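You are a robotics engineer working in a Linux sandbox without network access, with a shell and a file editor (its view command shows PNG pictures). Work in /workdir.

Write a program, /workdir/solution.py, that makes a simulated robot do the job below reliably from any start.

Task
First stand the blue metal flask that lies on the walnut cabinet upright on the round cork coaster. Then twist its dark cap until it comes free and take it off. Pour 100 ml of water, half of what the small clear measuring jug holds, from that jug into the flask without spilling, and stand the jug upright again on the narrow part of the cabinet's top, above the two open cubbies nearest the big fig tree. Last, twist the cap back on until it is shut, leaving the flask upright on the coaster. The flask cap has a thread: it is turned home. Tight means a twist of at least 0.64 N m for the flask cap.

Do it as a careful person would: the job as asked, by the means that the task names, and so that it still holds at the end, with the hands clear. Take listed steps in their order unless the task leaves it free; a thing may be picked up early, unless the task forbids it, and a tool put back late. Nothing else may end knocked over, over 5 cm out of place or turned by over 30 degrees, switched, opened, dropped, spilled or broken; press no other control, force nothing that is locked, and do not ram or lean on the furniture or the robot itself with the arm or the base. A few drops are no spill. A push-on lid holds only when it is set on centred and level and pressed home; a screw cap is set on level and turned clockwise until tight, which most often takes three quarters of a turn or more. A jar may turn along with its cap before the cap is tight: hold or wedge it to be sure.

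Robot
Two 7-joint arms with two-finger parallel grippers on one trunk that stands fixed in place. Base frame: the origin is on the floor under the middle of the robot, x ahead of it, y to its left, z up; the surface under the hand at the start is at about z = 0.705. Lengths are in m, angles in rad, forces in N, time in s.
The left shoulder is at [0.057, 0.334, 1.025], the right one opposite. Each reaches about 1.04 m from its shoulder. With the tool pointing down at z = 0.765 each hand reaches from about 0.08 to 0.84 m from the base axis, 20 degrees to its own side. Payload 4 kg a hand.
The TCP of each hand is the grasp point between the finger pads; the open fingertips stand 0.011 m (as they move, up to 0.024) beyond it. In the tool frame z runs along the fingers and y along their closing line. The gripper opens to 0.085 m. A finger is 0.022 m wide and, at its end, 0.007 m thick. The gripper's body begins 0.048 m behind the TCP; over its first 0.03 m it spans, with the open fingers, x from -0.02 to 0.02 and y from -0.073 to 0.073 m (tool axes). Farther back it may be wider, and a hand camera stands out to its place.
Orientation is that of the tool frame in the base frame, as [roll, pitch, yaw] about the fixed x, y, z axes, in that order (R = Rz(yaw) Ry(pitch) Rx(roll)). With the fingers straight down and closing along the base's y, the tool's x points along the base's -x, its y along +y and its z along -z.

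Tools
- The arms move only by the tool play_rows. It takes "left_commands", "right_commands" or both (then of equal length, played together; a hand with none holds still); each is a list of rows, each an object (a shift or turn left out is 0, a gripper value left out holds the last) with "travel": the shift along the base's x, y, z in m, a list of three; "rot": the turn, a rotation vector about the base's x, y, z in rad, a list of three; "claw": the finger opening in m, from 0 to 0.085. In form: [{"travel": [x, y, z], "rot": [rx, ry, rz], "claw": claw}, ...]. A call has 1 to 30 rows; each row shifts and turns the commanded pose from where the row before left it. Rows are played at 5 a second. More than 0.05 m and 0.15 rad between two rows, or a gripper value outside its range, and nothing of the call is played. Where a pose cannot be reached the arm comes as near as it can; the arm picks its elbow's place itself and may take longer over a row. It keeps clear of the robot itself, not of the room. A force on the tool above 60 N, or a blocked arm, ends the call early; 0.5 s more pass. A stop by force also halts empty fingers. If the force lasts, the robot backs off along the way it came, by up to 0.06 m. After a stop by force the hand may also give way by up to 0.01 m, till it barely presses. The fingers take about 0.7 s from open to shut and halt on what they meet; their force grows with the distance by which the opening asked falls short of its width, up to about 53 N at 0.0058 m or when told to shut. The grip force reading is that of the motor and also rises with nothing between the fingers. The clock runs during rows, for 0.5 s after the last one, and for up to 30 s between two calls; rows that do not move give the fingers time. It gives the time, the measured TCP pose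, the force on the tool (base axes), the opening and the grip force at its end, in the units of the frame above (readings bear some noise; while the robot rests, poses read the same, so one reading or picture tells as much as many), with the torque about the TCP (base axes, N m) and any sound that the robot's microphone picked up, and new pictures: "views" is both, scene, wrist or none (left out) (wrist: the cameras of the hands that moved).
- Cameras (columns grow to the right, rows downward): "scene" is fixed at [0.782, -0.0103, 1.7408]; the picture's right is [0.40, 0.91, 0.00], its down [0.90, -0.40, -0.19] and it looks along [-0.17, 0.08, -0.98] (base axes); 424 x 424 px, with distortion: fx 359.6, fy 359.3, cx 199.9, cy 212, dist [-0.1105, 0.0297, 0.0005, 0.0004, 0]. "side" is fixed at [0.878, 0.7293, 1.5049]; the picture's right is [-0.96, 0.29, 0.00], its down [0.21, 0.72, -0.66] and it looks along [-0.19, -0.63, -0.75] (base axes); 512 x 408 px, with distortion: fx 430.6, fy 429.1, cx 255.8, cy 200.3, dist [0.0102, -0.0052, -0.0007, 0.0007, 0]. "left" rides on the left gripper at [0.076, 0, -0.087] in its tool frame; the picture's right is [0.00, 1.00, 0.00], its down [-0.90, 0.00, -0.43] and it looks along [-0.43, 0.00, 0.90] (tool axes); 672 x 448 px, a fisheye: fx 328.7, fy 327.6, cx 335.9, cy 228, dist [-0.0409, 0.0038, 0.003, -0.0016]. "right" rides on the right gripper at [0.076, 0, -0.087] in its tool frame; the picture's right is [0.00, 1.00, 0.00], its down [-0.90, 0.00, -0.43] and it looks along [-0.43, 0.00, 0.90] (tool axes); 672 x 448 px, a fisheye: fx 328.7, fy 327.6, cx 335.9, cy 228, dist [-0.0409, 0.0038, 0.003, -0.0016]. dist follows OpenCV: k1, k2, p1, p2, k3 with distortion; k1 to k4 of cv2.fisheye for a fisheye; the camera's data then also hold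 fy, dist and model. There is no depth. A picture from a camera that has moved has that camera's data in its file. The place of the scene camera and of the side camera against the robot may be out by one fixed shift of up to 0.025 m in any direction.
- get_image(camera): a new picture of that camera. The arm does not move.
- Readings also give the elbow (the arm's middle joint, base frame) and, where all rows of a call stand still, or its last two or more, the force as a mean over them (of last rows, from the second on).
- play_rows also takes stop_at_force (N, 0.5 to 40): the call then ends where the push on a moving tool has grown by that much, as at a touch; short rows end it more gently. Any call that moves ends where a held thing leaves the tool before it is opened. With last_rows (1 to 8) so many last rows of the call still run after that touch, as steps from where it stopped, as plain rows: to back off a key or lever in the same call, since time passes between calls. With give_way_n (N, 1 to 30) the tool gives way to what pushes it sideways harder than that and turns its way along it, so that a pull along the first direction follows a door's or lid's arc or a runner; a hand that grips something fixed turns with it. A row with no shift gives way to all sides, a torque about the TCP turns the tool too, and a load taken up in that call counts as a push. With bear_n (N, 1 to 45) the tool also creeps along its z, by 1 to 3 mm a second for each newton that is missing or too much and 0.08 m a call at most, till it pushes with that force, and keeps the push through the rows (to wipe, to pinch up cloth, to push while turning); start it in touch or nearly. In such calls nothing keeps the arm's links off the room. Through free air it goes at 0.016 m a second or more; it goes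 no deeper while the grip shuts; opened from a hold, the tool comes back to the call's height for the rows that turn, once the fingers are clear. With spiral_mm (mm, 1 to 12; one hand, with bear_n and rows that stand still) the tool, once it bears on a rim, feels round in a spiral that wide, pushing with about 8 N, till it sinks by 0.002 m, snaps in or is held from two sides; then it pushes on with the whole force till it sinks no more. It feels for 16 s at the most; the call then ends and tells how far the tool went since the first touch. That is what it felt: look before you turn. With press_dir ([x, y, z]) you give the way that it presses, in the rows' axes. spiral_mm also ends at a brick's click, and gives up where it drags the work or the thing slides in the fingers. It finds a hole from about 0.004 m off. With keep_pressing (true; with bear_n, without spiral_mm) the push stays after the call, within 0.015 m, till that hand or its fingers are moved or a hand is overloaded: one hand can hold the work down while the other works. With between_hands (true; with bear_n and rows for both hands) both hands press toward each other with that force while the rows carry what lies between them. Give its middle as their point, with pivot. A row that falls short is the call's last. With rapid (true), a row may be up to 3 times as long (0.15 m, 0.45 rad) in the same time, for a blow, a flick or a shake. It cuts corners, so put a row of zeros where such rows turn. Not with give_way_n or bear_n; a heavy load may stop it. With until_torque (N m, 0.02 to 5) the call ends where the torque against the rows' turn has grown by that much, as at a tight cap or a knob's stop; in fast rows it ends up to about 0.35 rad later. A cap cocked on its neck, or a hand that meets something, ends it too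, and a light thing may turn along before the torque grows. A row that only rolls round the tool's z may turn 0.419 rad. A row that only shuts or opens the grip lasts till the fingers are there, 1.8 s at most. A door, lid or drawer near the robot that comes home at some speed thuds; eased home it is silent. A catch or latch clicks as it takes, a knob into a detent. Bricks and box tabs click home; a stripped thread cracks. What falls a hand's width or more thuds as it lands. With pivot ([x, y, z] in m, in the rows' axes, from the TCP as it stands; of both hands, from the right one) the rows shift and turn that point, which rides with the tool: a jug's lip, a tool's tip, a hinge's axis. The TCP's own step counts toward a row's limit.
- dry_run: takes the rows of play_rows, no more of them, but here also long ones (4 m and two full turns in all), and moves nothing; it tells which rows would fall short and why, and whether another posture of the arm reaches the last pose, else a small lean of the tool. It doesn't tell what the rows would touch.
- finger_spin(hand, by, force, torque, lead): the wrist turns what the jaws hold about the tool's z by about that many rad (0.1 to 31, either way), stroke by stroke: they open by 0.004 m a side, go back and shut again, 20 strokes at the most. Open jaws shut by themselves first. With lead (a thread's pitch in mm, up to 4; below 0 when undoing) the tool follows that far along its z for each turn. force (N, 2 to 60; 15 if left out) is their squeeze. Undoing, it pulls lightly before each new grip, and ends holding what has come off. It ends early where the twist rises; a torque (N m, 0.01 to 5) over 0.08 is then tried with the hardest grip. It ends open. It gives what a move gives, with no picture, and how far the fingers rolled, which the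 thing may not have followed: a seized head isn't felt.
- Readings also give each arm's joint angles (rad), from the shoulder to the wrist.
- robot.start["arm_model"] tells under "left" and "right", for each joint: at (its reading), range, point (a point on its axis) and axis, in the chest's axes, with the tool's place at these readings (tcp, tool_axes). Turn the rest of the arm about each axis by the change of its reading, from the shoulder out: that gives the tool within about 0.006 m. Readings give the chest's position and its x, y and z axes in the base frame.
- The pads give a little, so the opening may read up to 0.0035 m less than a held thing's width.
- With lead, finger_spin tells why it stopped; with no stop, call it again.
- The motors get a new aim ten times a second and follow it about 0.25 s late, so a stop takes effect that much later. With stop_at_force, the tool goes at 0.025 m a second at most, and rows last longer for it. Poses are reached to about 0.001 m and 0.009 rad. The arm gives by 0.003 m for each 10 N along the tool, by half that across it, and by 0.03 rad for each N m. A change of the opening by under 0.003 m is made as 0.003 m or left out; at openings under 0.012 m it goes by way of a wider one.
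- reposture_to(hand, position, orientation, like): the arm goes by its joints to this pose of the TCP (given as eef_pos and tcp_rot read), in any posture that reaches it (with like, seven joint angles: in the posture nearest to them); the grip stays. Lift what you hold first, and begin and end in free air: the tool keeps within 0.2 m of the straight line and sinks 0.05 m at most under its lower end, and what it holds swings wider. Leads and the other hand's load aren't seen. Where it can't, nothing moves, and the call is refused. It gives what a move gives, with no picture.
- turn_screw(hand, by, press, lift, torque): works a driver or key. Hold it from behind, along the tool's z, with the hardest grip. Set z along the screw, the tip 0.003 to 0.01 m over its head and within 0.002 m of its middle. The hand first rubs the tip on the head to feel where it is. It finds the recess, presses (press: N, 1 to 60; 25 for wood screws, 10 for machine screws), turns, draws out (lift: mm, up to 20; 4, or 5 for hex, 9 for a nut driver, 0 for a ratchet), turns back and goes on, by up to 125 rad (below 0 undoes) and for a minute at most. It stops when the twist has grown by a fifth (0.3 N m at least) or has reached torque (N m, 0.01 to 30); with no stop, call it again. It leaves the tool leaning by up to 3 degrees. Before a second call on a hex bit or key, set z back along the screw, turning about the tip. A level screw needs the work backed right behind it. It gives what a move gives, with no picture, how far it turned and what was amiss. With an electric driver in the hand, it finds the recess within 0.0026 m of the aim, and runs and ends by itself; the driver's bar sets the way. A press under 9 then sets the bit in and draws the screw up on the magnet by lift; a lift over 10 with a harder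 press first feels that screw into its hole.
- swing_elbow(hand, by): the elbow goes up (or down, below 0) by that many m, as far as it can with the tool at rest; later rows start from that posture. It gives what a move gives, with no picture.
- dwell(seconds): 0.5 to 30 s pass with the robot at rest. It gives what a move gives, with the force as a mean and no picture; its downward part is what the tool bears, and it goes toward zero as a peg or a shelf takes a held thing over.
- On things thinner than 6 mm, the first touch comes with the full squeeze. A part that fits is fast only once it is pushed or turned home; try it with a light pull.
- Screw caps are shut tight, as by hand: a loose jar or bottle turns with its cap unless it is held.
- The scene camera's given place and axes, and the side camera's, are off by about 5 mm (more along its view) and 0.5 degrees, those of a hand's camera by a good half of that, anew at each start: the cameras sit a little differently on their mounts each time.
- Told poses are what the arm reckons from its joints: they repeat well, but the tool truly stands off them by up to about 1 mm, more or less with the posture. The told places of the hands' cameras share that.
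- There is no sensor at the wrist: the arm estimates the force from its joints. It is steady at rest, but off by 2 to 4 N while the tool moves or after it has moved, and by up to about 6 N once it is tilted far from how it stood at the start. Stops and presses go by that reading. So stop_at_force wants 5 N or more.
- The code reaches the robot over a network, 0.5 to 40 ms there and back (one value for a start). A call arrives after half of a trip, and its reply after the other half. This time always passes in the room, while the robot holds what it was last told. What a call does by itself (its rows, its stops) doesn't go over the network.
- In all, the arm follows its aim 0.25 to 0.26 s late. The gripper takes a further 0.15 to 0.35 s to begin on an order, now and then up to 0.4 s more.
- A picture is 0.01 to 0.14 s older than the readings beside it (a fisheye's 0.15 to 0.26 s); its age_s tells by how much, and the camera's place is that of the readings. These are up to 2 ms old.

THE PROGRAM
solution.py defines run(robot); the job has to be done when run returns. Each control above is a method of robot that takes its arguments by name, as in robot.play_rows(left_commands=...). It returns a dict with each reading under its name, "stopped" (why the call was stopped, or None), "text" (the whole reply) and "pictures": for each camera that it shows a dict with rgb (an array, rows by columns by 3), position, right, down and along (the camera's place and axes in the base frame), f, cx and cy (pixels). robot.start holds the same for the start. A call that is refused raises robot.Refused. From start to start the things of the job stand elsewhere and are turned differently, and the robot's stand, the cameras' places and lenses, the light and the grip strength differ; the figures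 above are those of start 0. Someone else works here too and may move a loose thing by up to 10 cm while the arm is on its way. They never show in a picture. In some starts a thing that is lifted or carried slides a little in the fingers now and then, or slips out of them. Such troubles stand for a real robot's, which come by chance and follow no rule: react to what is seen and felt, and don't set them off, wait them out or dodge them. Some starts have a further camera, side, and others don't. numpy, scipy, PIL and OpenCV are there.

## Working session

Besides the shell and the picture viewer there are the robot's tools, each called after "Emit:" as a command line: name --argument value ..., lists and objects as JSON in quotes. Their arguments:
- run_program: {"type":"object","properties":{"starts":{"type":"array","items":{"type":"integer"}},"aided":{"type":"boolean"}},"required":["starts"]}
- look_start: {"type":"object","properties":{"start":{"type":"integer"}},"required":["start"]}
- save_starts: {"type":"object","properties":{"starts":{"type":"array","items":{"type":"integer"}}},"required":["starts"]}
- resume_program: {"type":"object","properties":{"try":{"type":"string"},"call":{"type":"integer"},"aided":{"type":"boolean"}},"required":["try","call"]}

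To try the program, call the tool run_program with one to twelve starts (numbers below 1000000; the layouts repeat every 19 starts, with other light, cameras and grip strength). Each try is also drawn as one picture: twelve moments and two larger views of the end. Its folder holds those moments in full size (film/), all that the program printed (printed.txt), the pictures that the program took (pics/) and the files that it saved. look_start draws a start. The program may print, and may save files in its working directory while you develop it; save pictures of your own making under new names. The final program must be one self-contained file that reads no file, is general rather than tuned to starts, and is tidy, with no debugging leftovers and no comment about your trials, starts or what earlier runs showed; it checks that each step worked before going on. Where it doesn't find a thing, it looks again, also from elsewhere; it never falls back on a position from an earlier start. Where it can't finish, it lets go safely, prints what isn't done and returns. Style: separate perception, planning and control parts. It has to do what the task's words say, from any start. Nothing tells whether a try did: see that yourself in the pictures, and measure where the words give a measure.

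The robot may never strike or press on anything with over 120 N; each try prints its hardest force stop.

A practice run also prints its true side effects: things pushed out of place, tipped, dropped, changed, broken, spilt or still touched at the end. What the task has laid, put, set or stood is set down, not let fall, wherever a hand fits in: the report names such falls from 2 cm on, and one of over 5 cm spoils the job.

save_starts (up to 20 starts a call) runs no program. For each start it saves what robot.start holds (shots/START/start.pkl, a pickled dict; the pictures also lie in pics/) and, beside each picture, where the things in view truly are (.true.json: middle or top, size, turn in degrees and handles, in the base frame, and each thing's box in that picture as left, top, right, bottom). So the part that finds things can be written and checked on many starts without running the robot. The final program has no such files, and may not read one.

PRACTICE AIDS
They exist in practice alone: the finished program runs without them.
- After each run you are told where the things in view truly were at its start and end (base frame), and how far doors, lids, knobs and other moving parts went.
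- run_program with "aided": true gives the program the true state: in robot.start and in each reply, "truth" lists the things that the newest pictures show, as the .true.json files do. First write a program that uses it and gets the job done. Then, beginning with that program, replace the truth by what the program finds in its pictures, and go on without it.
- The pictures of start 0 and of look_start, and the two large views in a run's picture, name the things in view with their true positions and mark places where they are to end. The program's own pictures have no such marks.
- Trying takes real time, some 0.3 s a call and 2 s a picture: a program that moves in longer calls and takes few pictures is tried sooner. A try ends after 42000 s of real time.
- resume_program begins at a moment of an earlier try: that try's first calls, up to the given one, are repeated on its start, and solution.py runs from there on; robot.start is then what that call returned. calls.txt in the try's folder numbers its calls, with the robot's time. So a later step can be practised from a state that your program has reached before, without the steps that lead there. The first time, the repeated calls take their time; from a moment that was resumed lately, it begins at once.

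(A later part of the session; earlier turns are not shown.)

```bash
cd /workdir && cat dev/aided.py; wc -l runs/024_start95/log.txt; grep -n -i "trouble\|cap" runs/024_start95/log.txt | cut -c1-220 | head -150
```

```text
# ---- development only: truth in place of perception, and a log of views ----
import pickle, time as _time
DEV_LOG=[]
NAMES=dict(jug='measuring jug',cap='flask cap',flask='vacuum flask'); CENTRES=dict(jug=(-0.0145,0,0.0725),cap=(0,0,0.0205),flask=(0,0,0.1015))
class Spy:
    def __init__(s, robot):
        s.r=robot; s.start=robot.start; s.Refused=robot.Refused; s.truth={}; s.t=0; s.n=0; s.note(robot.start); s.prev={}; s.arms={}
    def note(s, rep):
        if isinstance(rep.get('truth'),list):
            for t in rep['truth']: s.truth[t['name']]=t
        s.t=rep.get('time_s',s.t)
    def __getattr__(s, name):
        f=getattr(s.r,name)
        def call(**kw):
            try: rep=f(**kw)
            except s.Refused as e: print('  REFUSED',name,e); raise
            s.note(rep); s.n+=1
            if 'spiral_mm' in kw or 'sound' in rep.get('text','').lower(): print('  TEXT',[l for l in rep.get('text','').splitlines() if not l.startswith(('left_','right_','chest','time_s'))])
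            if name!='get_image' and kw.get('seconds')!=0.5:
                h=kw.get('hand') or ('left' if 'left_commands' in kw else 'right')
                rows=kw.get(h+'_commands',[])
                ch=''
                for k,t in s.truth.items():
                    if 'centre' in t:
                        v=(tuple(t['centre']),t.get('yaw',0),t.get('tilt',0))
                        if s.prev.get(k)!=v: ch+=' %s%s y%.0f t%d'%(k.split()[-1],t['centre'],v[1],v[2])
                        s.prev[k]=v
                Tt=pose(rep[h+'_eef_pos'],Rotation.from_euler('xyz',rep[h+'_tcp_rot']).as_matrix()); a=s.arms.get(h)
                if a and a.grip and NAMES[a.grip.thing] in s.truth:
                    t=s.truth[dict(jug='measuring jug',cap='flask cap',flask='vacuum flask')[a.grip.thing]]
                    E=Tt@inverse(a.grip.tool); c=apply(E,dict(jug=(-0.0145,0,0.0725),cap=(0,0,0.0205),flask=(0,0,0.1015))[a.grip.thing])
                    ch=' HELD %s d%s dt%d'%(a.grip.thing,np.round(1000*(np.array(t['centre'])-c)@Tt[:3,:3]).astype(int).tolist(),t['tilt']-np.degrees(lean(E)))+(' dy%d'%np.degrees(wrap(rad(t['yaw'])-bearing(-E[:3,0]))) if a.grip.thing=='jug' else '')+' |'+ch
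                if 'until_torque' in kw: ch=' oM%s'%rep[other(h)+'_moment']+ch
                if a and rows: ch=' lag%s'%np.round(1000*(Tt[:3,3]-a.aim[:3,3]-sum(np.array(r.get('travel',[0,0,0.])) for r in rows))).astype(int).tolist()+ch
                print('  #%d t%.1f %s %s n%d %s o%.4f F%s M%s%s%s q%s |%s'%(s.n,s.t,name[:4],h[0],len(rows),rep[h+'_eef_pos'],rep[h+'_opening'],rep[h+'_force'],rep[h+'_moment'],' STOP '+str(rep['stopped'])[:110] if rep['stopped'] else '',''.join(' SOUND '+str(rep[k]) for k in rep if 'sound' in k),np.round(rep[h+'_joint angles'],2).tolist(),ch))
            return rep
        return call
def true_pose(T, thing, world=None):
    if thing!='cap' and NAMES.get(thing,thing) not in T: return None
    if thing=='coaster': return pose([*T['coaster']['centre'][:2],TOP_Z+COASTER_H])
    if thing=='jug':
        t=T['measuring jug']; y=rad(t['yaw']+180); return standing(np.array([*t['centre'][:2],t['foot_top_z'][0] if t['foot_top_z'][0]>0.708 else TOP_Z])+0.0145*level(y),y)
    if thing=='cap' and 'flask cap' not in T: return None
    if thing=='cap': return standing([*T['flask cap']['centre'][:2],TOP_Z])
    F=T['vacuum flask']; c=np.array(F['centre'])
    if F['tilt']>45:
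        a=level(rad(F['yaw']+90)); return pose(c-0.1015*a,np.column_stack([-UP,np.cross(a,-UP),a]))
    z=c[2]-0.1015
    return standing([c[0],c[1],TOP_Z+COASTER_H if abs(z-0.711)<0.0025 else TOP_Z if abs(z-TOP_Z)<0.0025 else z])
class Eyes(Eyes):
    """the real eyes, with a log"""
    def __init__(s, robot, arms): s.fits=[]; super().__init__(robot,arms); robot.arms=arms; s.logged=-1; s.log('start',None,None)
    def log(s, tag, world, hand):
        k=len(DEV_LOG); DEV_LOG.append(tag)
        new={c:dict(p,rgb=cv2.imencode('.png',p['rgb'])[1]) for c,p in s.pictures.items() if c!='side'}
        with open('look%03d.pkl'%k,'wb') as f:
            pickle.dump(dict(tag=tag,hand=hand,truth=dict(s.robot.truth),t=s.robot.t,pics={c:p for c,p in new.items() if hand in (None,c,'both')},water=s.water,scene=s.scene,mounts=s.mounts,
                world=world and dict(world.__dict__,cabinet=(world.cabinet.origin,world.cabinet.back)),start=None if k else {a:b for a,b in s.robot.start.items() if a!='pictures'},
                arms={h:dict(pose=a.pose,q=a.q,opening=a.opening,grip=a.grip and (a.grip.thing,a.grip.tool)) for h,a in s.arms.items()}),f)
        return k
    def fit(s,*a,**k):
        f=super().fit(*a,**k); s.fits.append(f); return f
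    def locate(s, thing, world, camera, anywhere=False):
        s.fits=[]; t0=_time.time(); r=super().locate(thing,world,camera,anywhere); f=s.fits[-1] if r is not None else max(s.fits,key=lambda f:f.score*(f.count>=35),default=None); known=getattr(world,thing); out=''
        def d(A,B): return '%s a%.0f'%(np.round(1000*(apply(A,0.1*UP*lies(A))-apply(B,0.1*UP*lies(B)))).astype(int).tolist(),np.degrees(gap(A,B)[1]))
        if r is not None:
            out+=' d%.2f at %s'%(s.distance(camera,r),r[:3,3].round(3).tolist())
            if known is not None: out+=' moved '+d(r,known)
            if s.robot.truth and true_pose(s.robot.truth,thing) is not None: out+=' ERR '+d(r,true_pose(s.robot.truth,thing))
        print('  look%d locate %s %s %s %s%s (%.1fs)'%(s.log('locate '+thing,world,camera),thing,camera,'NONE' if r is None else 'ok','%.2f n%d'%(f.score,f.count) if f else '-',out,_time.time()-t0))
        return r
    def track(s, thing, world, arm, cameras):
        s.fits=[]; t0=_time.time(); r=super().track(thing,world,arm,cameras); f=next((f for f in s.fits if f.pose is r),max(s.fits,key=lambda f:f.evidence)); out=' slide %s a%.1f'%(np.round(1000*(apply(f.pose,arm.grip.tool[:3,3])-arm.pose[:3,3])@arm.pose[:3,:3]).astype(int).tolist(),np.degrees(gap(f.pose,arm.held)[1]))
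        t=s.robot.truth.get(NAMES[thing])
        if t: out+=' ERR %s dt%.1f'%(np.round(1000*(apply(f.pose,CENTRES[thing])-t['centre'])@arm.pose[:3,:3]).astype(int).tolist(),np.degrees(lean(f.pose))-t['tilt'])+(' dy%.0f'%np.degrees(wrap(bearing(-f.pose[:3,0])-rad(t['yaw']))) if thing=='jug' else '')
        print('  look%d track %s %s %s %.2f n%d lean %.1f%s (%.1fs)'%(s.log('track '+thing,world,'both' if len(cameras)>1 else arm.hand),thing,arm.hand,'NONE' if r is None else 'ok',f.score,f.count,np.degrees(lean(f.pose)),out,_time.time()-t0))
        return r
    def refine(s, world):
        a,b=world.cabinet,s.scene; super().refine(world); print('  look%d refine cabinet'%s.log('refine',world,None),(1e3*(world.cabinet.origin-a.origin)).round(1),'scene',(1e3*(s.scene-b)[:3,3]).round(1))
    def gauge(s, world, camera):
        r=super().gauge(world,camera); print('  look%d gauge'%s.log('gauge',world,camera),camera,r,'level %.1f'%(1e3*s.water)); return r
    def capped(s, world, cameras):
        r=super().capped(world,cameras); print('  look%d capped'%s.log('capped',world,'both'),r); return r
class Job(Job):
    def next_step(s):
        t0=_time.time(); r=super().next_step(); print('STEP',r and r.__name__,'worker',s.worker and s.worker.hand,'t%.0f'%s.eyes.robot.t); return r
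_run=run
def run(robot):
    t0=_time.time()
    import io,sys
    if type(robot).__name__=='Mock': return _run(Spy(robot))
    try:
        with open('log.txt','w',buffering=1) as f, contextlib.redirect_stdout(f): _run(Spy(robot))
    finally: print(' '.join(l.strip() for l in open('log.txt') if not l.startswith(('  ','STEP')))[:600],'real %.0f s'%(_time.time()-t0))
743 runs/024_start95/log.txt
4:  #1 t5.1 play r n8 [0.6781, -0.1599, 0.9676] o0.0851 F[-2.2, -0.2, -2.8] M[0.12, -0.47, 0.07] q[0.04, 0.8, -0.52, 1.02, 0.4, 1.25, 2.92] | lag[1, 0, 0] flask[0.763, 0.182, 0.738] y96 t90 coaster[0.683, 0.012, 0.708] y
37:  #25 t62.3 play l n30 [0.698, 0.0687, 0.9558] o0.0634 F[-0.5, 0.3, -3.8] M[0.17, -0.43, -0.04] q[0.19, 0.61, -0.32, 1.76, -1.24, -0.22, 0.17] | lag[1, 0, 1] HELD flask d[1, 1, 2] dt0 | flask[0.695, 0.039, 0.932] y-47
38:  #26 t65.1 play l n11 [0.6834, 0.0119, 0.956] o0.0634 F[-3.1, -3.1, -4.5] M[0.2, -0.43, 0.65] q[0.2, 0.67, -0.4, 1.87, -0.36, -0.46, 0.52] | lag[0, -1, 1] HELD flask d[2, 1, 2] dt0 | flask[0.685, 0.01, 0.918] y-108 t
43:  #31 t68.0 play l n2 [0.6812, 0.0131, 0.9572] o0.0634 F[-2.9, -3.2, -4.3] M[0.35, -0.45, 0.42] q[0.2, 0.67, -0.4, 1.88, -0.36, -0.46, 0.52] | lag[1, -1, 1] HELD flask d[1, 1, -1] dt0 | flask[0.683, 0.011, 0.92] y-108
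44:  #32 t68.9 play l n2 [0.6807, 0.0148, 0.9559] o0.0634 F[-2.5, -3.3, -4.9] M[0.32, -0.33, 0.76] q[0.19, 0.67, -0.4, 1.89, -0.36, -0.47, 0.52] | lag[0, 0, 0] HELD flask d[1, 1, -2] dt0 | flask[0.682, 0.013, 0.919] y-10
46:  #35 t72.7 play l n8 [0.6804, 0.0151, 0.8856] o0.0634 F[-2.3, -0.5, -4.5] M[0.18, -0.37, 0.39] q[0.17, 0.84, -0.44, 1.92, -0.27, -0.65, 0.5] | lag[0, 1, 0] HELD flask d[0, 1, -1] dt0 | flask[0.682, 0.013, 0.848] y-10
47:  #36 t76.0 play l n14 [0.681, 0.0148, 0.8498] o0.0634 F[-2.4, -1.5, -2.3] M[0.11, -0.32, 0.5] q[0.18, 0.92, -0.43, 1.91, -0.23, -0.72, 0.48] | lag[0, 0, 1] HELD flask d[1, 1, -1] dt0 | flask[0.683, 0.013, 0.813] y-10
49:  #39 t79.2 play l n1 [0.6796, 0.0152, 0.8498] o0.0851 F[-2.8, -1.2, -0.9] M[0.21, -0.18, 0.42] q[0.18, 0.92, -0.43, 1.92, -0.23, -0.73, 0.48] | lag[-1, 1, 1] flask[0.681, 0.014, 0.812] y-108 t0 cap[0.681, 0.014, 0.91
70:  #59 t126.0 play l n13 [0.6799, 0.0149, 0.9142] o0.0660 F[-0.3, -0.3, -2.8] M[0.25, 0.22, 0.02] q[0.66, 0.83, 0.02, 1.16, 0.52, 0.92, -1.23] | lag[-1, 0, 0] HELD cap d[0, 1, 0] dt0 | flask[0.679, 0.014, 0.813] y-99 t
71:  #60 t127.3 play l n1 [0.6805, 0.0149, 0.9154] o0.0848 F[-0.6, 0.4, -1.9] M[-0.12, -0.32, -0.24] q[0.67, 0.82, 0.03, 1.16, 0.52, 0.91, -1.24] | lag[-1, 0, 1] cap[0.679, 0.014, 0.913] y-18 t0
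73:  #62 t131.8 play l n1 [0.68, 0.0154, 0.9155] o0.0660 F[-1.5, -2.1, -1.1] M[-0.22, 0.12, 0.2] q[-0.12, 1.03, -0.98, 1.14, 0.5, 0.9, 0.63] | lag[-1, 1, 1] flask[0.679, 0.015, 0.813] y-99 t1 cap[0.68, 0.015, 0.913] y-17
74:  #63 t134.9 play l n13 [0.68, 0.0152, 0.9162] o0.0660 F[-0.6, -0.7, -0.5] M[0.41, 0.07, 0.09] q[0.66, 0.83, 0.02, 1.15, 0.53, 0.92, -1.24] | lag[-1, 1, 1] HELD cap d[-1, 1, 0] dt0 | flask[0.679, 0.014, 0.813] y-99 t0
75:  #64 t136.2 play l n1 [0.6797, 0.0144, 0.9159] o0.0848 F[-0.9, 1.0, -1.2] M[-0.18, -0.35, -0.01] q[0.66, 0.82, 0.02, 1.16, 0.53, 0.91, -1.24] | lag[-2, 0, 0] flask[0.679, 0.014, 0.813] y-99 t1 coaster[0.684, 0.012, 0
78:  #67 t143.8 play l n13 [0.68, 0.0156, 0.9171] o0.0660 F[-1.2, -0.8, -5.0] M[0.44, -0.38, -0.14] q[0.66, 0.83, 0.01, 1.15, 0.52, 0.93, -1.23] | lag[-1, 1, 1] HELD cap d[0, 1, 0] dt0 | cap[0.68, 0.015, 0.915] y163 t1
79:  #68 t144.9 play l n1 [0.6805, 0.0152, 0.9177] o0.0848 F[-1.1, -0.4, -2.8] M[0.02, -0.46, -0.18] q[0.66, 0.82, 0.02, 1.16, 0.52, 0.92, -1.24] | lag[-1, 1, 1] cap[0.68, 0.014, 0.915] y163 t1
82:  #71 t152.7 play l n13 [0.6794, 0.0154, 0.9187] o0.0660 F[0.1, 0.2, -0.1] M[0.56, 0.17, 0.1] q[0.66, 0.82, 0.01, 1.15, 0.52, 0.93, -1.23] | lag[-2, 1, 1] HELD cap d[0, 1, 1] dt0 | cap[0.68, 0.015, 0.916] y-107 t1
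83:  #72 t154.2 play l n5 [0.6804, 0.0157, 0.9228] o0.0660 F[-1.6, 0.8, -11.1] M[0.15, -0.44, -0.31] q[0.66, 0.82, 0.01, 1.15, 0.52, 0.93, -1.22] | lag[-1, 1, -3] HELD cap d[0, 1, 1] dt0 | flask[0.68, 0.015, 0.817] y-99 
84:  #73 t155.7 play l n5 [0.6804, 0.0156, 0.9188] o0.0660 F[-2.0, 0.3, -3.9] M[0.19, 0.02, 0.16] q[0.65, 0.82, 0.01, 1.15, 0.52, 0.92, -1.22] | lag[-1, 1, 1] HELD cap d[0, 1, 1] dt0 | flask[0.68, 0.014, 0.813] y-99 t1 c
85:  #74 t156.8 play l n1 [0.6809, 0.0151, 0.9195] o0.0848 F[-1.9, 1.6, 0.4] M[-0.21, -0.2, 0.05] q[0.66, 0.82, 0.02, 1.16, 0.52, 0.91, -1.23] | lag[0, 0, 2] flask[0.679, 0.014, 0.813] y-99 t0 cap[0.68, 0.014, 0.916] y-1
86:  #75 t159.7 play l n12 [0.6803, 0.0153, 0.9195] o0.0848 F[-1.8, 0.2, 1.9] M[0.2, 0.05, 0.15] q[-0.11, 1.02, -0.98, 1.13, 0.5, 0.92, 0.63] | lag[-1, 1, 2] flask[0.679, 0.014, 0.813] y-99 t1 cap[0.68, 0.014, 0.916] y-1
88:  #77 t165.4 play l n13 [0.681, 0.0153, 0.9202] o0.0660 F[-3.1, 1.4, 1.6] M[0.2, 0.42, -0.11] q[0.66, 0.82, 0.03, 1.14, 0.49, 0.93, -1.2] | lag[0, 1, 2] HELD cap d[-1, 0, 1] dt0 | flask[0.68, 0.014, 0.813] y-99 t1 cap
89:  #78 t166.9 play l n5 [0.6816, 0.0158, 0.924] o0.0660 F[-2.3, 0.6, -10.1] M[0.28, 0.06, -0.07] q[0.66, 0.82, 0.03, 1.14, 0.49, 0.94, -1.19] | lag[0, 1, -2] HELD cap d[-1, 1, 1] dt0 | flask[0.681, 0.015, 0.817] y-99 t
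90:  #79 t168.4 play l n5 [0.6813, 0.0155, 0.9203] o0.0660 F[-4.0, 1.4, -5.1] M[0.15, -0.05, -0.09] q[0.65, 0.82, 0.01, 1.14, 0.51, 0.94, -1.2] | lag[0, 1, 2] HELD cap d[-1, 0, 1] dt0 | flask[0.68, 0.014, 0.813] y-99 t1 
91:  #80 t171.1 play l n1 [0.6798, 0.0154, 0.9205] o0.0848 F[-1.2, 0.2, -1.4] M[-0.01, -0.29, 0.06] q[0.66, 0.82, 0.02, 1.16, 0.52, 0.92, -1.23] | lag[-2, 1, 2] flask[0.679, 0.014, 0.813] y-99 t1 cap[0.68, 0.014, 0.917] 
94:  #83 t179.2 play l n13 [0.6801, 0.015, 0.9211] o0.0660 F[-2.0, -0.1, -1.5] M[0.06, -0.31, -0.1] q[0.67, 0.82, 0.05, 1.16, 0.49, 0.91, -1.21] | lag[-1, 0, 2] HELD cap d[-1, 1, 0] dt0 | coaster[0.685, 0.011, 0.708] y-1
95:  #84 t180.7 play l n5 [0.6804, 0.0151, 0.929] o0.0660 F[-1.9, -0.1, -3.3] M[0.14, -0.42, -0.2] q[0.67, 0.81, 0.04, 1.15, 0.49, 0.93, -1.2] | lag[-1, 0, 2] HELD cap d[0, 0, 1] dt0 | cap[0.681, 0.015, 0.927] y72 t1
96:  #85 t182.2 play l n5 [0.681, 0.0153, 0.9654] o0.0660 F[-0.8, 0.8, -3.4] M[-0.25, -0.36, -0.11] q[0.65, 0.78, 0.0, 1.09, 0.5, 1.02, -1.17] | lag[0, 1, 2] HELD cap d[-1, 0, 1] dt0 | cap[0.681, 0.015, 0.963] y72 t1
97:  #86 t183.1 play l n2 [0.6811, 0.0151, 0.9633] o0.0660 F[-0.8, 0.2, -2.1] M[-0.15, -0.3, 0.03] q[0.65, 0.78, 0.0, 1.09, 0.5, 1.01, -1.17] | lag[0, 0, 0] HELD cap d[-1, 0, 1] dt0 | cap[0.681, 0.015, 0.961] y72 t1
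98:  #87 t186.0 play l n12 [0.6806, 0.0151, 0.9635] o0.0660 F[-2.2, 0.9, -1.4] M[-0.17, -0.13, 0.27] q[-0.08, 0.94, -0.9, 1.06, 0.36, 0.99, 0.7] | lag[-1, 0, 0] HELD cap d[0, 1, 1] dt0 | cap[0.68, 0.014, 0.961] y-17 t1
99:  look35 track cap left ok 0.68 n48 lean 0.1 slide [0, -1, 2] a0.0 ERR [0, -1, 1] dt-0.9 (5.1s)
100:  #90 t188.5 play l n2 [0.6805, 0.0151, 0.9651] o0.0660 F[-2.4, 1.0, -1.1] M[0.01, -0.35, 0.12] q[-0.08, 0.94, -0.89, 1.06, 0.36, 0.99, 0.69] | lag[0, -1, 0] HELD cap d[0, 1, 0] dt0 | cap[0.68, 0.014, 0.962] y-17 t1
101:  #91 t190.0 play l n5 [0.6492, 0.1104, 0.966] o0.0660 F[-2.0, 0.7, 1.8] M[0.2, -0.09, 0.05] q[-0.34, 0.87, -0.99, 1.3, 0.34, 0.94, 0.78] | lag[0, 0, 1] HELD cap d[0, 1, 0] dt0 | cap[0.649, 0.109, 0.963] y-17 t1
102:  #92 t192.1 play l n11 [0.7197, 0.2474, 0.874] o0.0512 F[-1.6, 0.8, -0.2] M[-0.14, -0.19, 0.2] STOP stopped in row 8 (left hand): the held thing left the tool; the commanded pose is now the measured one q[-0.42, 0.9
103:Trouble: the left hand was stopped in row 8 (left hand): the held thing left the tool; the commanded pose is now the measured one.
104:  #93 t193.6 play l n5 [0.72, 0.2474, 0.9142] o0.0000 F[0.0, 0.6, -0.4] M[0.03, -0.05, -0.21] q[-0.42, 0.86, -0.76, 1.33, 0.33, 0.74, 0.55] | lag[0, 0, 0] HELD cap d[-84, 9, 166] dt178 | cap[0.719, 0.238, 0.725] y108
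< truncated lines 131-156 >
... 14] a2.3 ERR [-9, -1, 13] dt-177.6 (5.4s)
231:  #234 t443.8 play l n5 [0.7107, 0.241, 0.8669] o0.0653 F[-2.2, -0.6, -2.6] M[0.08, -0.55, 0.16] q[0.13, 0.74, 0.0, 2.01, 0.01, -0.57, -0.01] | lag[0, 0, 0] HELD cap d[9, 1, -13] dt177 | cap[0.711, 0.24, 0.865] y108 
232:  look87 track cap left ok 0.74 n48 lean 2.4 slide [1, 0, -1] a0.0 ERR [-8, -1, 12] dt-177.6 (5.0s)
233:  #237 t447.0 play l n5 [0.7064, 0.2426, 0.867] o0.0653 F[-2.5, -1.2, -1.8] M[0.08, -0.44, 0.4] q[0.13, 0.72, 0.0, 2.0, 0.02, -0.5, -0.01] | lag[1, 0, 0] HELD cap d[8, 0, -13] dt177 | cap[0.706, 0.242, 0.865] y108 t1
234:  look88 track cap left ok 0.70 n47 lean 0.2 slide [0, 0, 0] a0.0 ERR [-9, 0, 13] dt-177.8 (4.7s)
235:  #240 t451.1 play l n10 [0.706, 0.2426, 0.777] o0.0653 F[-1.8, -0.6, -2.2] M[0.22, -0.54, 0.27] q[0.13, 0.94, 0.0, 1.99, 0.01, -0.71, -0.01] | lag[1, 0, 0] HELD cap d[8, 0, -13] dt177 | cap[0.706, 0.242, 0.775] y108
236:  #241 t454.6 play l n14 [0.7055, 0.2429, 0.7401] o0.0653 F[-3.5, 0.2, -1.4] M[0.21, -0.61, 0.15] q[0.13, 1.04, 0.0, 1.97, 0.01, -0.78, -0.01] | lag[0, 1, 0] HELD cap d[9, 1, -12] dt177 | cap[0.706, 0.242, 0.738] y10
237:  look89 track cap left ok 0.77 n47 lean 0.2 slide [0, 0, 0] a0.0 ERR [-9, -1, 13] dt-177.8 (4.8s)
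238:  #244 t457.5 play l n1 [0.7055, 0.2428, 0.7399] o0.0851 F[-3.5, 0.4, -0.7] M[0.12, -0.62, 0.12] q[0.13, 1.04, 0.0, 1.97, 0.01, -0.78, -0.01] | lag[0, 1, 0] cap[0.704, 0.242, 0.725] y108 t180
241:  look90 locate cap left ok 0.57 n73 d0.22 at [0.703, 0.243, 0.705] moved [-7, 2, 0] a0 ERR [-1, 1, 0] a0 (3.9s)
243:  #250 t467.1 play l n1 [0.7038, 0.244, 0.7273] o0.0653 F[-2.3, -2.1, -1.0] M[0.19, -0.36, 0.34] q[0.14, 1.09, 0.02, 1.98, 0.02, -0.89, -0.03] | lag[0, 1, 0] cap[0.704, 0.243, 0.726] y109 t180
244:  #251 t468.9 play l n7 [0.7046, 0.2441, 0.8275] o0.0647 F[-2.7, 0.6, -4.0] M[0.11, -0.68, 0.04] q[0.14, 0.83, 0.02, 2.03, 0.02, -0.69, -0.02] | lag[1, 1, 1] HELD cap d[-21, 0, 13] dt168 | flask[0.677, 0.014, 0.812] 
245:  look91 track cap left ok 0.67 n42 lean 2.3 slide [-22, 0, 10] a2.3 ERR [0, -1, -3] dt-166.7 (4.5s)
246:  #254 t472.1 play l n5 [0.7038, 0.2444, 0.867] o0.0647 F[-3.4, 0.2, -2.3] M[0.07, -0.66, -0.01] q[0.13, 0.73, 0.01, 2.04, 0.03, -0.59, -0.02] | lag[0, 1, 0] HELD cap d[0, 1, 3] dt166 | flask[0.677, 0.014, 0.813] y-9
247:  look92 track cap left ok 0.68 n40 lean 2.3 slide [0, 0, 0] a0.0 ERR [0, -1, -3] dt-166.7 (4.4s)
248:  #257 t475.0 play l n3 [0.7072, 0.2447, 0.8669] o0.0647 F[-3.6, -0.2, -1.9] M[0.03, -0.39, 0.32] q[0.13, 0.76, 0.01, 2.05, 0.03, -0.66, -0.03] | lag[0, 1, 0] HELD cap d[0, 1, 2] dt166 | cap[0.706, 0.244, 0.84] y108 
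249:  look93 track cap left ok 0.69 n53 lean 2.5 slide [-7, 2, 6] a2.3 ERR [-7, 1, 2] dt-164.5 (5.1s)
250:  #260 t479.6 play l n8 [0.7062, 0.2463, 0.7965] o0.0647 F[-2.8, 0.2, -2.8] M[-0.05, -0.51, 0.23] q[0.13, 0.96, 0.01, 2.06, 0.03, -0.92, -0.02] | lag[1, 1, 1] HELD cap d[7, -1, -1] dt163 | cap[0.707, 0.245, 0.769] y1
251:  #261 t482.9 play l n14 [0.7066, 0.2461, 0.7605] o0.0647 F[-1.3, -0.2, 0.3] M[0.2, -0.31, 0.4] q[0.13, 1.06, 0.01, 2.03, 0.03, -0.99, -0.02] | lag[1, 0, 2] HELD cap d[8, -1, -2] dt163 | cap[0.707, 0.245, 0.734] y108
252:  look94 track cap left ok 0.67 n53 lean 0.5 slide [0, 1, 0] a0.0 ERR [-8, 2, 3] dt-163.5 (5.1s)
253:  #264 t485.6 play l n1 [0.7058, 0.2458, 0.7587] o0.0851 F[-2.1, 0.2, -1.8] M[0.09, -0.61, 0.14] q[0.13, 1.07, 0.01, 2.03, 0.03, -1.0, -0.02] | lag[0, 0, 0] cap[0.7, 0.246, 0.725] y110 t180
256:  look95 locate cap left ok 0.59 n73 d0.22 at [0.7, 0.247, 0.705] moved [-5, 4, 0] a0 ERR [0, 1, 0] a0 (4.9s)
258:  #270 t495.8 play l n1 [0.6996, 0.248, 0.7273] o0.0653 F[-2.5, 1.3, -2.3] M[-0.16, -0.44, 0.11] q[-0.13, 1.1, -0.06, 1.91, 0.61, -0.82, -0.04] | lag[0, 1, 0] cap[0.7, 0.247, 0.726] y110 t180
259:  #271 t497.7 play l n7 [0.6995, 0.2478, 0.8278] o0.0653 F[-3.4, 0.5, -1.4] M[-0.07, -0.28, 0.05] q[-0.17, 0.85, -0.12, 1.96, 0.71, -0.64, -0.18] | lag[0, 1, 1] HELD cap d[0, 0, 1] dt179 | cap[0.7, 0.247, 0.826] y110
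260:  look96 track cap left ok 0.73 n46 lean 2.2 slide [-9, 0, 14] a2.3 ERR [-10, -1, 13] dt-177.8 (4.9s)
261:  #274 t501.6 play l n5 [0.6999, 0.2483, 0.8664] o0.0653 F[-2.8, -1.7, -2.9] M[0.28, -0.56, 0.42] q[-0.2, 0.77, -0.17, 1.96, 0.78, -0.56, -0.25] | lag[0, 1, -1] HELD cap d[9, 1, -13] dt177 | cap[0.7, 0.247, 0.864] y1
262:  look97 track cap left ok 0.71 n46 lean 4.5 slide [-1, 0, 1] a2.3 ERR [-10, -1, 14] dt-175.5 (4.9s)
263:  #277 t505.0 play l n5 [0.6959, 0.2519, 0.8669] o0.0653 F[-3.3, -0.3, -2.4] M[0.09, -0.59, 0.37] q[-0.23, 0.74, -0.22, 1.92, 0.87, -0.41, -0.35] | lag[1, 1, 0] HELD cap d[9, 0, -14] dt175 | cap[0.696, 0.251, 0.865] 
264:  look98 track cap left ok 0.67 n48 lean 2.4 slide [0, 0, 0] a2.3 ERR [-9, -1, 14] dt-173.6 (5.0s)
265:  #280 t509.2 play l n9 [0.695, 0.2514, 0.7786] o0.0653 F[-3.1, -1.6, -1.8] M[0.21, -0.47, 0.54] q[-0.13, 0.92, -0.09, 1.91, 0.73, -0.54, -0.22] | lag[0, 1, -1] HELD cap d[9, 1, -14] dt172 | cap[0.695, 0.25, 0.776] y
266:  #281 t512.5 play l n14 [0.6945, 0.2514, 0.7409] o0.0653 F[-1.1, -0.5, -1.8] M[-0.02, -0.2, 0.34] q[-0.1, 1.0, -0.05, 1.89, 0.68, -0.61, -0.16] | lag[-1, 1, -1] HELD cap d[10, 1, -14] dt172 | flask[0.677, 0.014, 0.8
267:  look99 track cap left ok 0.73 n48 lean 0.2 slide [0, 0, 0] a0.0 ERR [-9, -1, 14] dt-172.8 (4.9s)
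268:  #284 t515.2 play l n1 [0.6946, 0.2514, 0.7414] o0.0851 F[-1.1, -0.7, -1.2] M[0.0, -0.2, 0.34] q[-0.1, 1.0, -0.05, 1.89, 0.68, -0.61, -0.16] | lag[-1, 1, -1] flask[0.677, 0.014, 0.813] y-99 t0 cap[0.694, 0.25, 0.725
270:Trouble: the cap keeps sliding in the fingers.
285:  look107 locate cap left NONE 0.21 n9 (0.2s)
286:  look108 locate cap right NONE 0.46 n19 (1.4s)
287:  look109 locate cap scene ok 0.39 n75 d1.34 at [0.687, 0.246, 0.705] moved [-12, -2, 0] a0 ERR [-7, -4, 0] a0 (1.0s)
290:  look112 locate cap scene ok 0.39 n75 d1.34 at [0.687, 0.246, 0.705] moved [-12, -2, 0] a0 ERR [-7, -4, 0] a0 (0.2s)
294:  look115 locate cap scene ok 0.39 n75 d1.34 at [0.687, 0.246, 0.705] moved [-12, -2, 0] a0 ERR [-7, -4, 0] a0 (0.1s)
296:  look116 locate cap scene ok 0.39 n75 d1.34 at [0.687, 0.246, 0.705] moved [-12, -2, 0] a0 ERR [-7, -4, 0] a0 (0.2s)
310:  look118 locate cap left ok 0.45 n48 d0.22 at [0.694, 0.251, 0.705] moved [-5, 2, 0] a0 ERR [0, 1, 0] a0 (2.9s)
312:  #317 t586.4 play l n1 [0.6939, 0.2506, 0.7271] o0.0657 F[-1.5, 1.1, 0.3] M[0.02, -0.09, -0.05] q[-0.05, 0.99, 0.02, 1.55, 2.07, -0.48, -1.31] | lag[0, -1, 0] cap[0.693, 0.25, 0.726] y109 t180
313:  #318 t588.3 play l n7 [0.6944, 0.2503, 0.8277] o0.0657 F[-1.8, -1.9, -2.4] M[0.26, -0.48, 0.11] q[0.04, 0.81, 0.18, 1.54, 2.19, -0.66, -1.52] | lag[0, -1, 1] HELD cap d[0, 1, 0] dt179 | flask[0.677, 0.015, 0.813] y
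314:  look119 track cap left ok 0.53 n48 lean 0.4 slide [0, 0, 0] a0.0 ERR [0, -1, 0] dt-179.6 (4.0s)
317:  #321 t593.2 repo l n0 [0.7726, 0.1923, 0.8834] o0.0657 F[-3.0, -0.6, -1.8] M[0.17, -0.41, 0.3] q[-0.06, 0.81, -0.14, 1.55, 1.82, -0.32, -1.13] | HELD cap d[0, 1, -1] dt143 | cap[0.772, 0.192, 0.882] y111 t162
318:  #322 t595.2 repo l n0 [0.7884, 0.1759, 0.9224] o0.0657 F[-1.7, -1.2, -2.5] M[0.0, -0.37, 0.3] q[-0.14, 0.79, -0.43, 1.56, 1.51, 0.01, -0.81] | HELD cap d[0, 1, -1] dt135 | cap[0.788, 0.175, 0.921] y117 t158
319:  #323 t598.5 repo l n0 [0.6155, 0.0931, 0.9639] o0.0657 F[0.4, 0.4, -0.4] M[0.11, 0.04, -0.07] q[-0.37, 0.77, -1.09, 1.58, 0.67, 0.71, 0.08] | HELD cap d[0, 1, 0] dt179 | flask[0.677, 0.014, 0.813] y-99 t0 cap[0.615
321:  look121 track cap left ok 0.54 n40 lean 0.1 slide [-7, 0, 4] a0.0 ERR [-7, -1, 4] dt-179.9 (0.8s)
322:  #326 t602.9 play l n7 [0.6802, 0.0137, 0.9711] o0.0653 F[-1.1, -1.7, -0.9] M[0.17, -0.26, 0.17] q[-0.1, 0.89, -1.0, 1.23, 0.69, 0.86, 0.09] | lag[1, 1, 1] HELD cap d[4, 1, -3] dt176 | cap[0.678, 0.015, 0.967] y101 
323:  #327 t605.8 play l n12 [0.681, 0.0191, 0.9718] o0.0653 F[-1.1, -0.6, -1.3] M[0.16, -0.42, -0.04] q[0.59, 0.92, -0.27, 0.8, 0.74, 1.39, -1.53] | lag[0, 1, 1] HELD cap d[3, 1, -2] dt176 | flask[0.677, 0.015, 0.813] y
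324:  look122 track cap left ok 0.59 n42 lean 0.2 slide [-6, 0, 5] a0.0 ERR [-9, -1, 8] dt-176.8 (3.9s)
325:  #330 t609.4 play l n3 [0.6816, 0.0192, 0.9783] o0.0653 F[-1.2, -0.7, -2.7] M[0.08, -0.32, -0.05] q[0.59, 0.92, -0.27, 0.78, 0.74, 1.41, -1.52] | lag[-1, -1, 0] HELD cap d[9, 1, -8] dt176 | flask[0.677, 0.014, 0.813
326:  #331 t612.4 play l n12 [0.6808, 0.0105, 0.9784] o0.0653 F[-1.1, -0.2, -1.7] M[0.08, -0.08, 0.12] q[-0.09, 0.88, -0.99, 1.2, 0.65, 0.88, 0.11] | lag[0, 0, 0] HELD cap d[10, 2, -8] dt176 | flask[0.677, 0.015, 0.813] 
327:  look123 track cap left ok 0.55 n43 lean 0.3 slide [-1, 1, 2] a0.0 ERR [-11, 0, 10] dt-176.7 (3.8s)
328:  #334 t615.1 play l n2 [0.6803, 0.0109, 0.9804] o0.0653 F[-2.0, 0.0, -1.9] M[-0.09, -0.28, 0.08] q[-0.09, 0.88, -0.99, 1.2, 0.65, 0.88, 0.11] | lag[-1, 0, 0] HELD cap d[11, 0, -10] dt176 | flask[0.677, 0.014, 0.813]
329:  #335 t616.6 play l n5 [0.6192, 0.0904, 0.9805] o0.0653 F[-1.3, 0.1, -1.8] M[-0.09, -0.1, 0.1] q[-0.36, 0.76, -1.1, 1.53, 0.62, 0.76, 0.12] | lag[-1, 0, 0] HELD cap d[11, 0, -9] dt176 | flask[0.677, 0.015, 0.813] y-
330:  #336 t619.7 play l n12 [0.764, 0.3162, 0.8432] o0.0653 F[-1.0, 1.0, -1.9] M[-0.15, -0.26, -0.09] q[-0.22, 0.87, -0.43, 1.44, 0.76, 0.44, -0.58] | lag[0, -1, 0] HELD cap d[11, 1, -10] dt176 | flask[0.677, 0.014, 0.8
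331:  look124 track cap left ok 0.64 n44 lean 0.1 slide [-1, 0, 1] a0.0 ERR [-11, -1, 11] dt-176.9 (3.9s)
332:  #339 t623.5 play l n7 [0.7634, 0.3167, 0.78] o0.0653 F[-2.0, 0.4, -1.6] M[-0.03, -0.37, 0.06] q[-0.16, 0.96, -0.32, 1.46, 0.84, 0.3, -0.68] | lag[-1, 0, 0] HELD cap d[11, 1, -11] dt176 | flask[0.677, 0.015, 0.813] 
333:  #340 t626.8 play l n14 [0.7642, 0.3164, 0.7433] o0.0653 F[-2.7, 0.1, -1.4] M[-0.18, -0.5, 0.31] q[-0.12, 1.01, -0.24, 1.46, 0.85, 0.22, -0.73] | lag[0, -1, 0] HELD cap d[11, 2, -11] dt176 | flask[0.677, 0.014, 0.81
334:  look125 track cap left ok 0.65 n43 lean 0.1 slide [0, 0, 0] a0.0 ERR [-11, -2, 11] dt-176.9 (3.8s)
335:  #343 t629.6 play l n1 [0.7643, 0.3163, 0.7432] o0.0851 F[-2.7, 0.1, -0.9] M[-0.25, -0.52, 0.36] q[-0.12, 1.01, -0.24, 1.46, 0.85, 0.22, -0.73] | lag[0, -1, 0] cap[0.762, 0.315, 0.725] y151 t180
337:  look126 locate cap left ok 0.48 n48 d0.24 at [0.762, 0.316, 0.705] moved [4, 0, 0] a0 ERR [0, 1, 0] a0 (3.0s)
339:  look127 locate cap left ok 0.49 n48 d0.22 at [0.762, 0.316, 0.705] moved [0, 0, 0] a0 ERR [0, 1, 0] a0 (3.4s)
341:  #351 t641.8 play l n1 [0.7617, 0.3159, 0.727] o0.0653 F[-2.6, -0.4, -1.4] M[-0.03, -0.52, 0.27] q[-0.09, 1.03, -0.19, 1.47, 0.87, 0.18, -0.77] | lag[0, 0, 0] cap[0.762, 0.315, 0.726] y151 t180
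342:  #352 t643.7 play l n7 [0.7619, 0.3158, 0.827] o0.0653 F[0.1, 0.5, -4.3] M[-0.04, -0.36, -0.14] q[-0.2, 0.89, -0.4, 1.45, 0.78, 0.41, -0.61] | lag[0, 0, 0] HELD cap d[0, 1, 0] dt179 | cap[0.762, 0.315, 0.825] y151 t
343:  look128 track cap left ok 0.56 n43 lean 2.3 slide [-10, 0, 11] a2.3 ERR [-11, -1, 11] dt-177.7 (3.9s)
344:  #355 t646.9 play l n5 [0.7621, 0.3159, 0.8683] o0.0653 F[-2.2, -0.6, -3.2] M[0.06, -0.59, 0.0] q[-0.25, 0.84, -0.49, 1.42, 0.76, 0.51, -0.56] | lag[0, 0, 1] HELD cap d[11, 1, -11] dt177 | cap[0.763, 0.315, 0.867] y
345:  look129 track cap left ok 0.56 n42 lean 2.3 slide [0, 0, -1] a0.0 ERR [-10, -1, 10] dt-177.7 (3.6s)
346:  #358 t649.8 play l n3 [0.7644, 0.3152, 0.8676] o0.0653 F[-1.1, -0.5, -2.2] M[-0.03, -0.27, 0.05] q[-0.23, 0.83, -0.44, 1.46, 0.79, 0.43, -0.62] | lag[0, -1, 0] HELD cap d[10, 1, -10] dt177 | flask[0.677, 0.014, 0.8
347:  look130 track cap left ok 0.52 n41 lean 0.3 slide [1, 0, -2] a0.0 ERR [-9, -1, 8] dt-177.7 (3.7s)
348:  #361 t654.0 play l n10 [0.7643, 0.3154, 0.7738] o0.0653 F[-1.4, 0.3, -2.5] M[-0.07, -0.43, 0.27] q[-0.1, 0.95, -0.21, 1.51, 0.86, 0.2, -0.76] | lag[-1, 0, 0] HELD cap d[10, 1, -8] dt177 | flask[0.677, 0.015, 0.813]
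349:  #362 t657.3 play l n14 [0.7644, 0.3152, 0.7372] o0.0653 F[-2.1, -0.6, -2.4] M[-0.05, -0.38, 0.17] q[-0.04, 1.0, -0.11, 1.51, 0.86, 0.1, -0.8] | lag[0, -1, 0] HELD cap d[10, 1, -9] dt177 | cap[0.765, 0.314, 0.736] y
350:  look131 track cap left ok 0.58 n42 lean 0.3 slide [0, 0, 2] a0.0 ERR [-10, -1, 10] dt-177.7 (4.2s)
351:  #365 t660.2 play l n1 [0.7645, 0.3152, 0.7375] o0.0851 F[-2.1, -0.6, -1.7] M[-0.07, -0.37, 0.17] q[-0.04, 1.0, -0.11, 1.51, 0.86, 0.1, -0.8] | lag[0, -1, 0] flask[0.677, 0.014, 0.813] y-99 t0 cap[0.764, 0.315, 0.72
354:  look132 locate cap left ok 0.49 n48 d0.22 at [0.764, 0.316, 0.705] moved [2, 1, 0] a0 ERR [0, 1, 0] a0 (3.2s)
356:  #371 t669.7 play l n1 [0.7639, 0.3153, 0.7273] o0.0653 F[-2.1, -1.7, -0.7] M[-0.11, -0.36, 0.08] q[-0.09, 1.03, -0.2, 1.47, 0.89, 0.18, -0.78] | lag[0, -1, 0] cap[0.764, 0.314, 0.726] y152 t180
357:  #372 t671.6 play l n7 [0.7639, 0.3162, 0.8273] o0.0653 F[-0.9, -0.6, -2.6] M[0.11, -0.24, -0.08] q[-0.21, 0.89, -0.41, 1.45, 0.8, 0.41, -0.62] | lag[0, 0, 0] HELD cap d[0, 1, 0] dt179 | cap[0.764, 0.315, 0.826] y15
358:  look133 track cap left ok 0.59 n41 lean 1.9 slide [-9, 0, 11] a1.7 ERR [-9, -1, 10] dt-178.1 (4.4s)
359:  #375 t674.8 play l n5 [0.764, 0.3161, 0.8672] o0.0653 F[-2.8, 1.2, -2.9] M[-0.2, -0.6, -0.05] q[-0.25, 0.85, -0.5, 1.42, 0.78, 0.51, -0.58] | lag[0, 0, 0] HELD cap d[9, 1, -10] dt178 | flask[0.677, 0.014, 0.813] y-
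360:  look134 track cap left ok 0.57 n41 lean 1.9 slide [0, 0, -1] a0.0 ERR [-9, -2, 9] dt-178.1 (3.6s)
361:  #378 t677.7 play l n3 [0.7667, 0.3151, 0.8673] o0.0653 F[-3.6, 0.9, -0.6] M[-0.06, -0.4, -0.16] q[-0.26, 0.87, -0.52, 1.37, 0.76, 0.56, -0.55] | lag[0, 0, 0] HELD cap d[9, 1, -10] dt178 | cap[0.767, 0.314, 0.866] y
362:  look135 track cap left ok 0.57 n42 lean 0.5 slide [0, 0, 0] a0.0 ERR [-9, -1, 10] dt-178.5 (4.1s)
363:  #381 t682.0 play l n10 [0.767, 0.3141, 0.7757] o0.0653 F[-2.1, 0.6, -2.4] M[0.07, -0.4, 0.08] q[-0.18, 0.98, -0.36, 1.42, 0.83, 0.36, -0.65] | lag[0, -1, 0] HELD cap d[9, 1, -10] dt177 | cap[0.767, 0.313, 0.774] y1
364:  #382 t685.3 play l n14 [0.7673, 0.3149, 0.7378] o0.0653 F[-1.5, 0.1, 0.5] M[0.1, -0.08, 0.08] q[-0.14, 1.04, -0.29, 1.42, 0.85, 0.28, -0.7] | lag[0, 0, -1] HELD cap d[9, 1, -10] dt177 | coaster[0.687, 0.011, 0.708]
365:  look136 track cap left ok 0.59 n41 lean 0.3 slide [0, 0, 0] a0.0 ERR [-9, -1, 10] dt-177.7 (3.7s)
366:  #385 t688.3 play l n1 [0.7672, 0.3148, 0.7388] o0.0851 F[-1.5, -0.2, 0.4] M[0.13, -0.17, 0.2] q[-0.14, 1.03, -0.29, 1.42, 0.84, 0.28, -0.7] | lag[0, 0, 0] cap[0.766, 0.314, 0.725] y152 t180
370:  look137 locate cap left ok 0.49 n48 d0.22 at [0.766, 0.315, 0.705] moved [2, 0, 0] a0 ERR [0, 1, 0] a0 (2.9s)
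372:  #392 t698.7 play l n1 [0.766, 0.3155, 0.7273] o0.0653 F[-2.4, 0.1, -2.0] M[0.09, -0.48, 0.14] q[-0.1, 1.04, -0.21, 1.45, 0.87, 0.2, -0.76] | lag[0, 1, 0] cap[0.766, 0.314, 0.726] y152 t180
373:  #393 t700.7 play l n7 [0.7666, 0.3158, 0.827] o0.0653 F[-1.4, -1.4, -2.4] M[0.09, -0.32, 0.0] q[-0.22, 0.9, -0.44, 1.43, 0.82, 0.43, -0.63] | lag[0, 1, 0] HELD cap d[1, 1, 0] dt179 | flask[0.677, 0.015, 0.813] y-99
```

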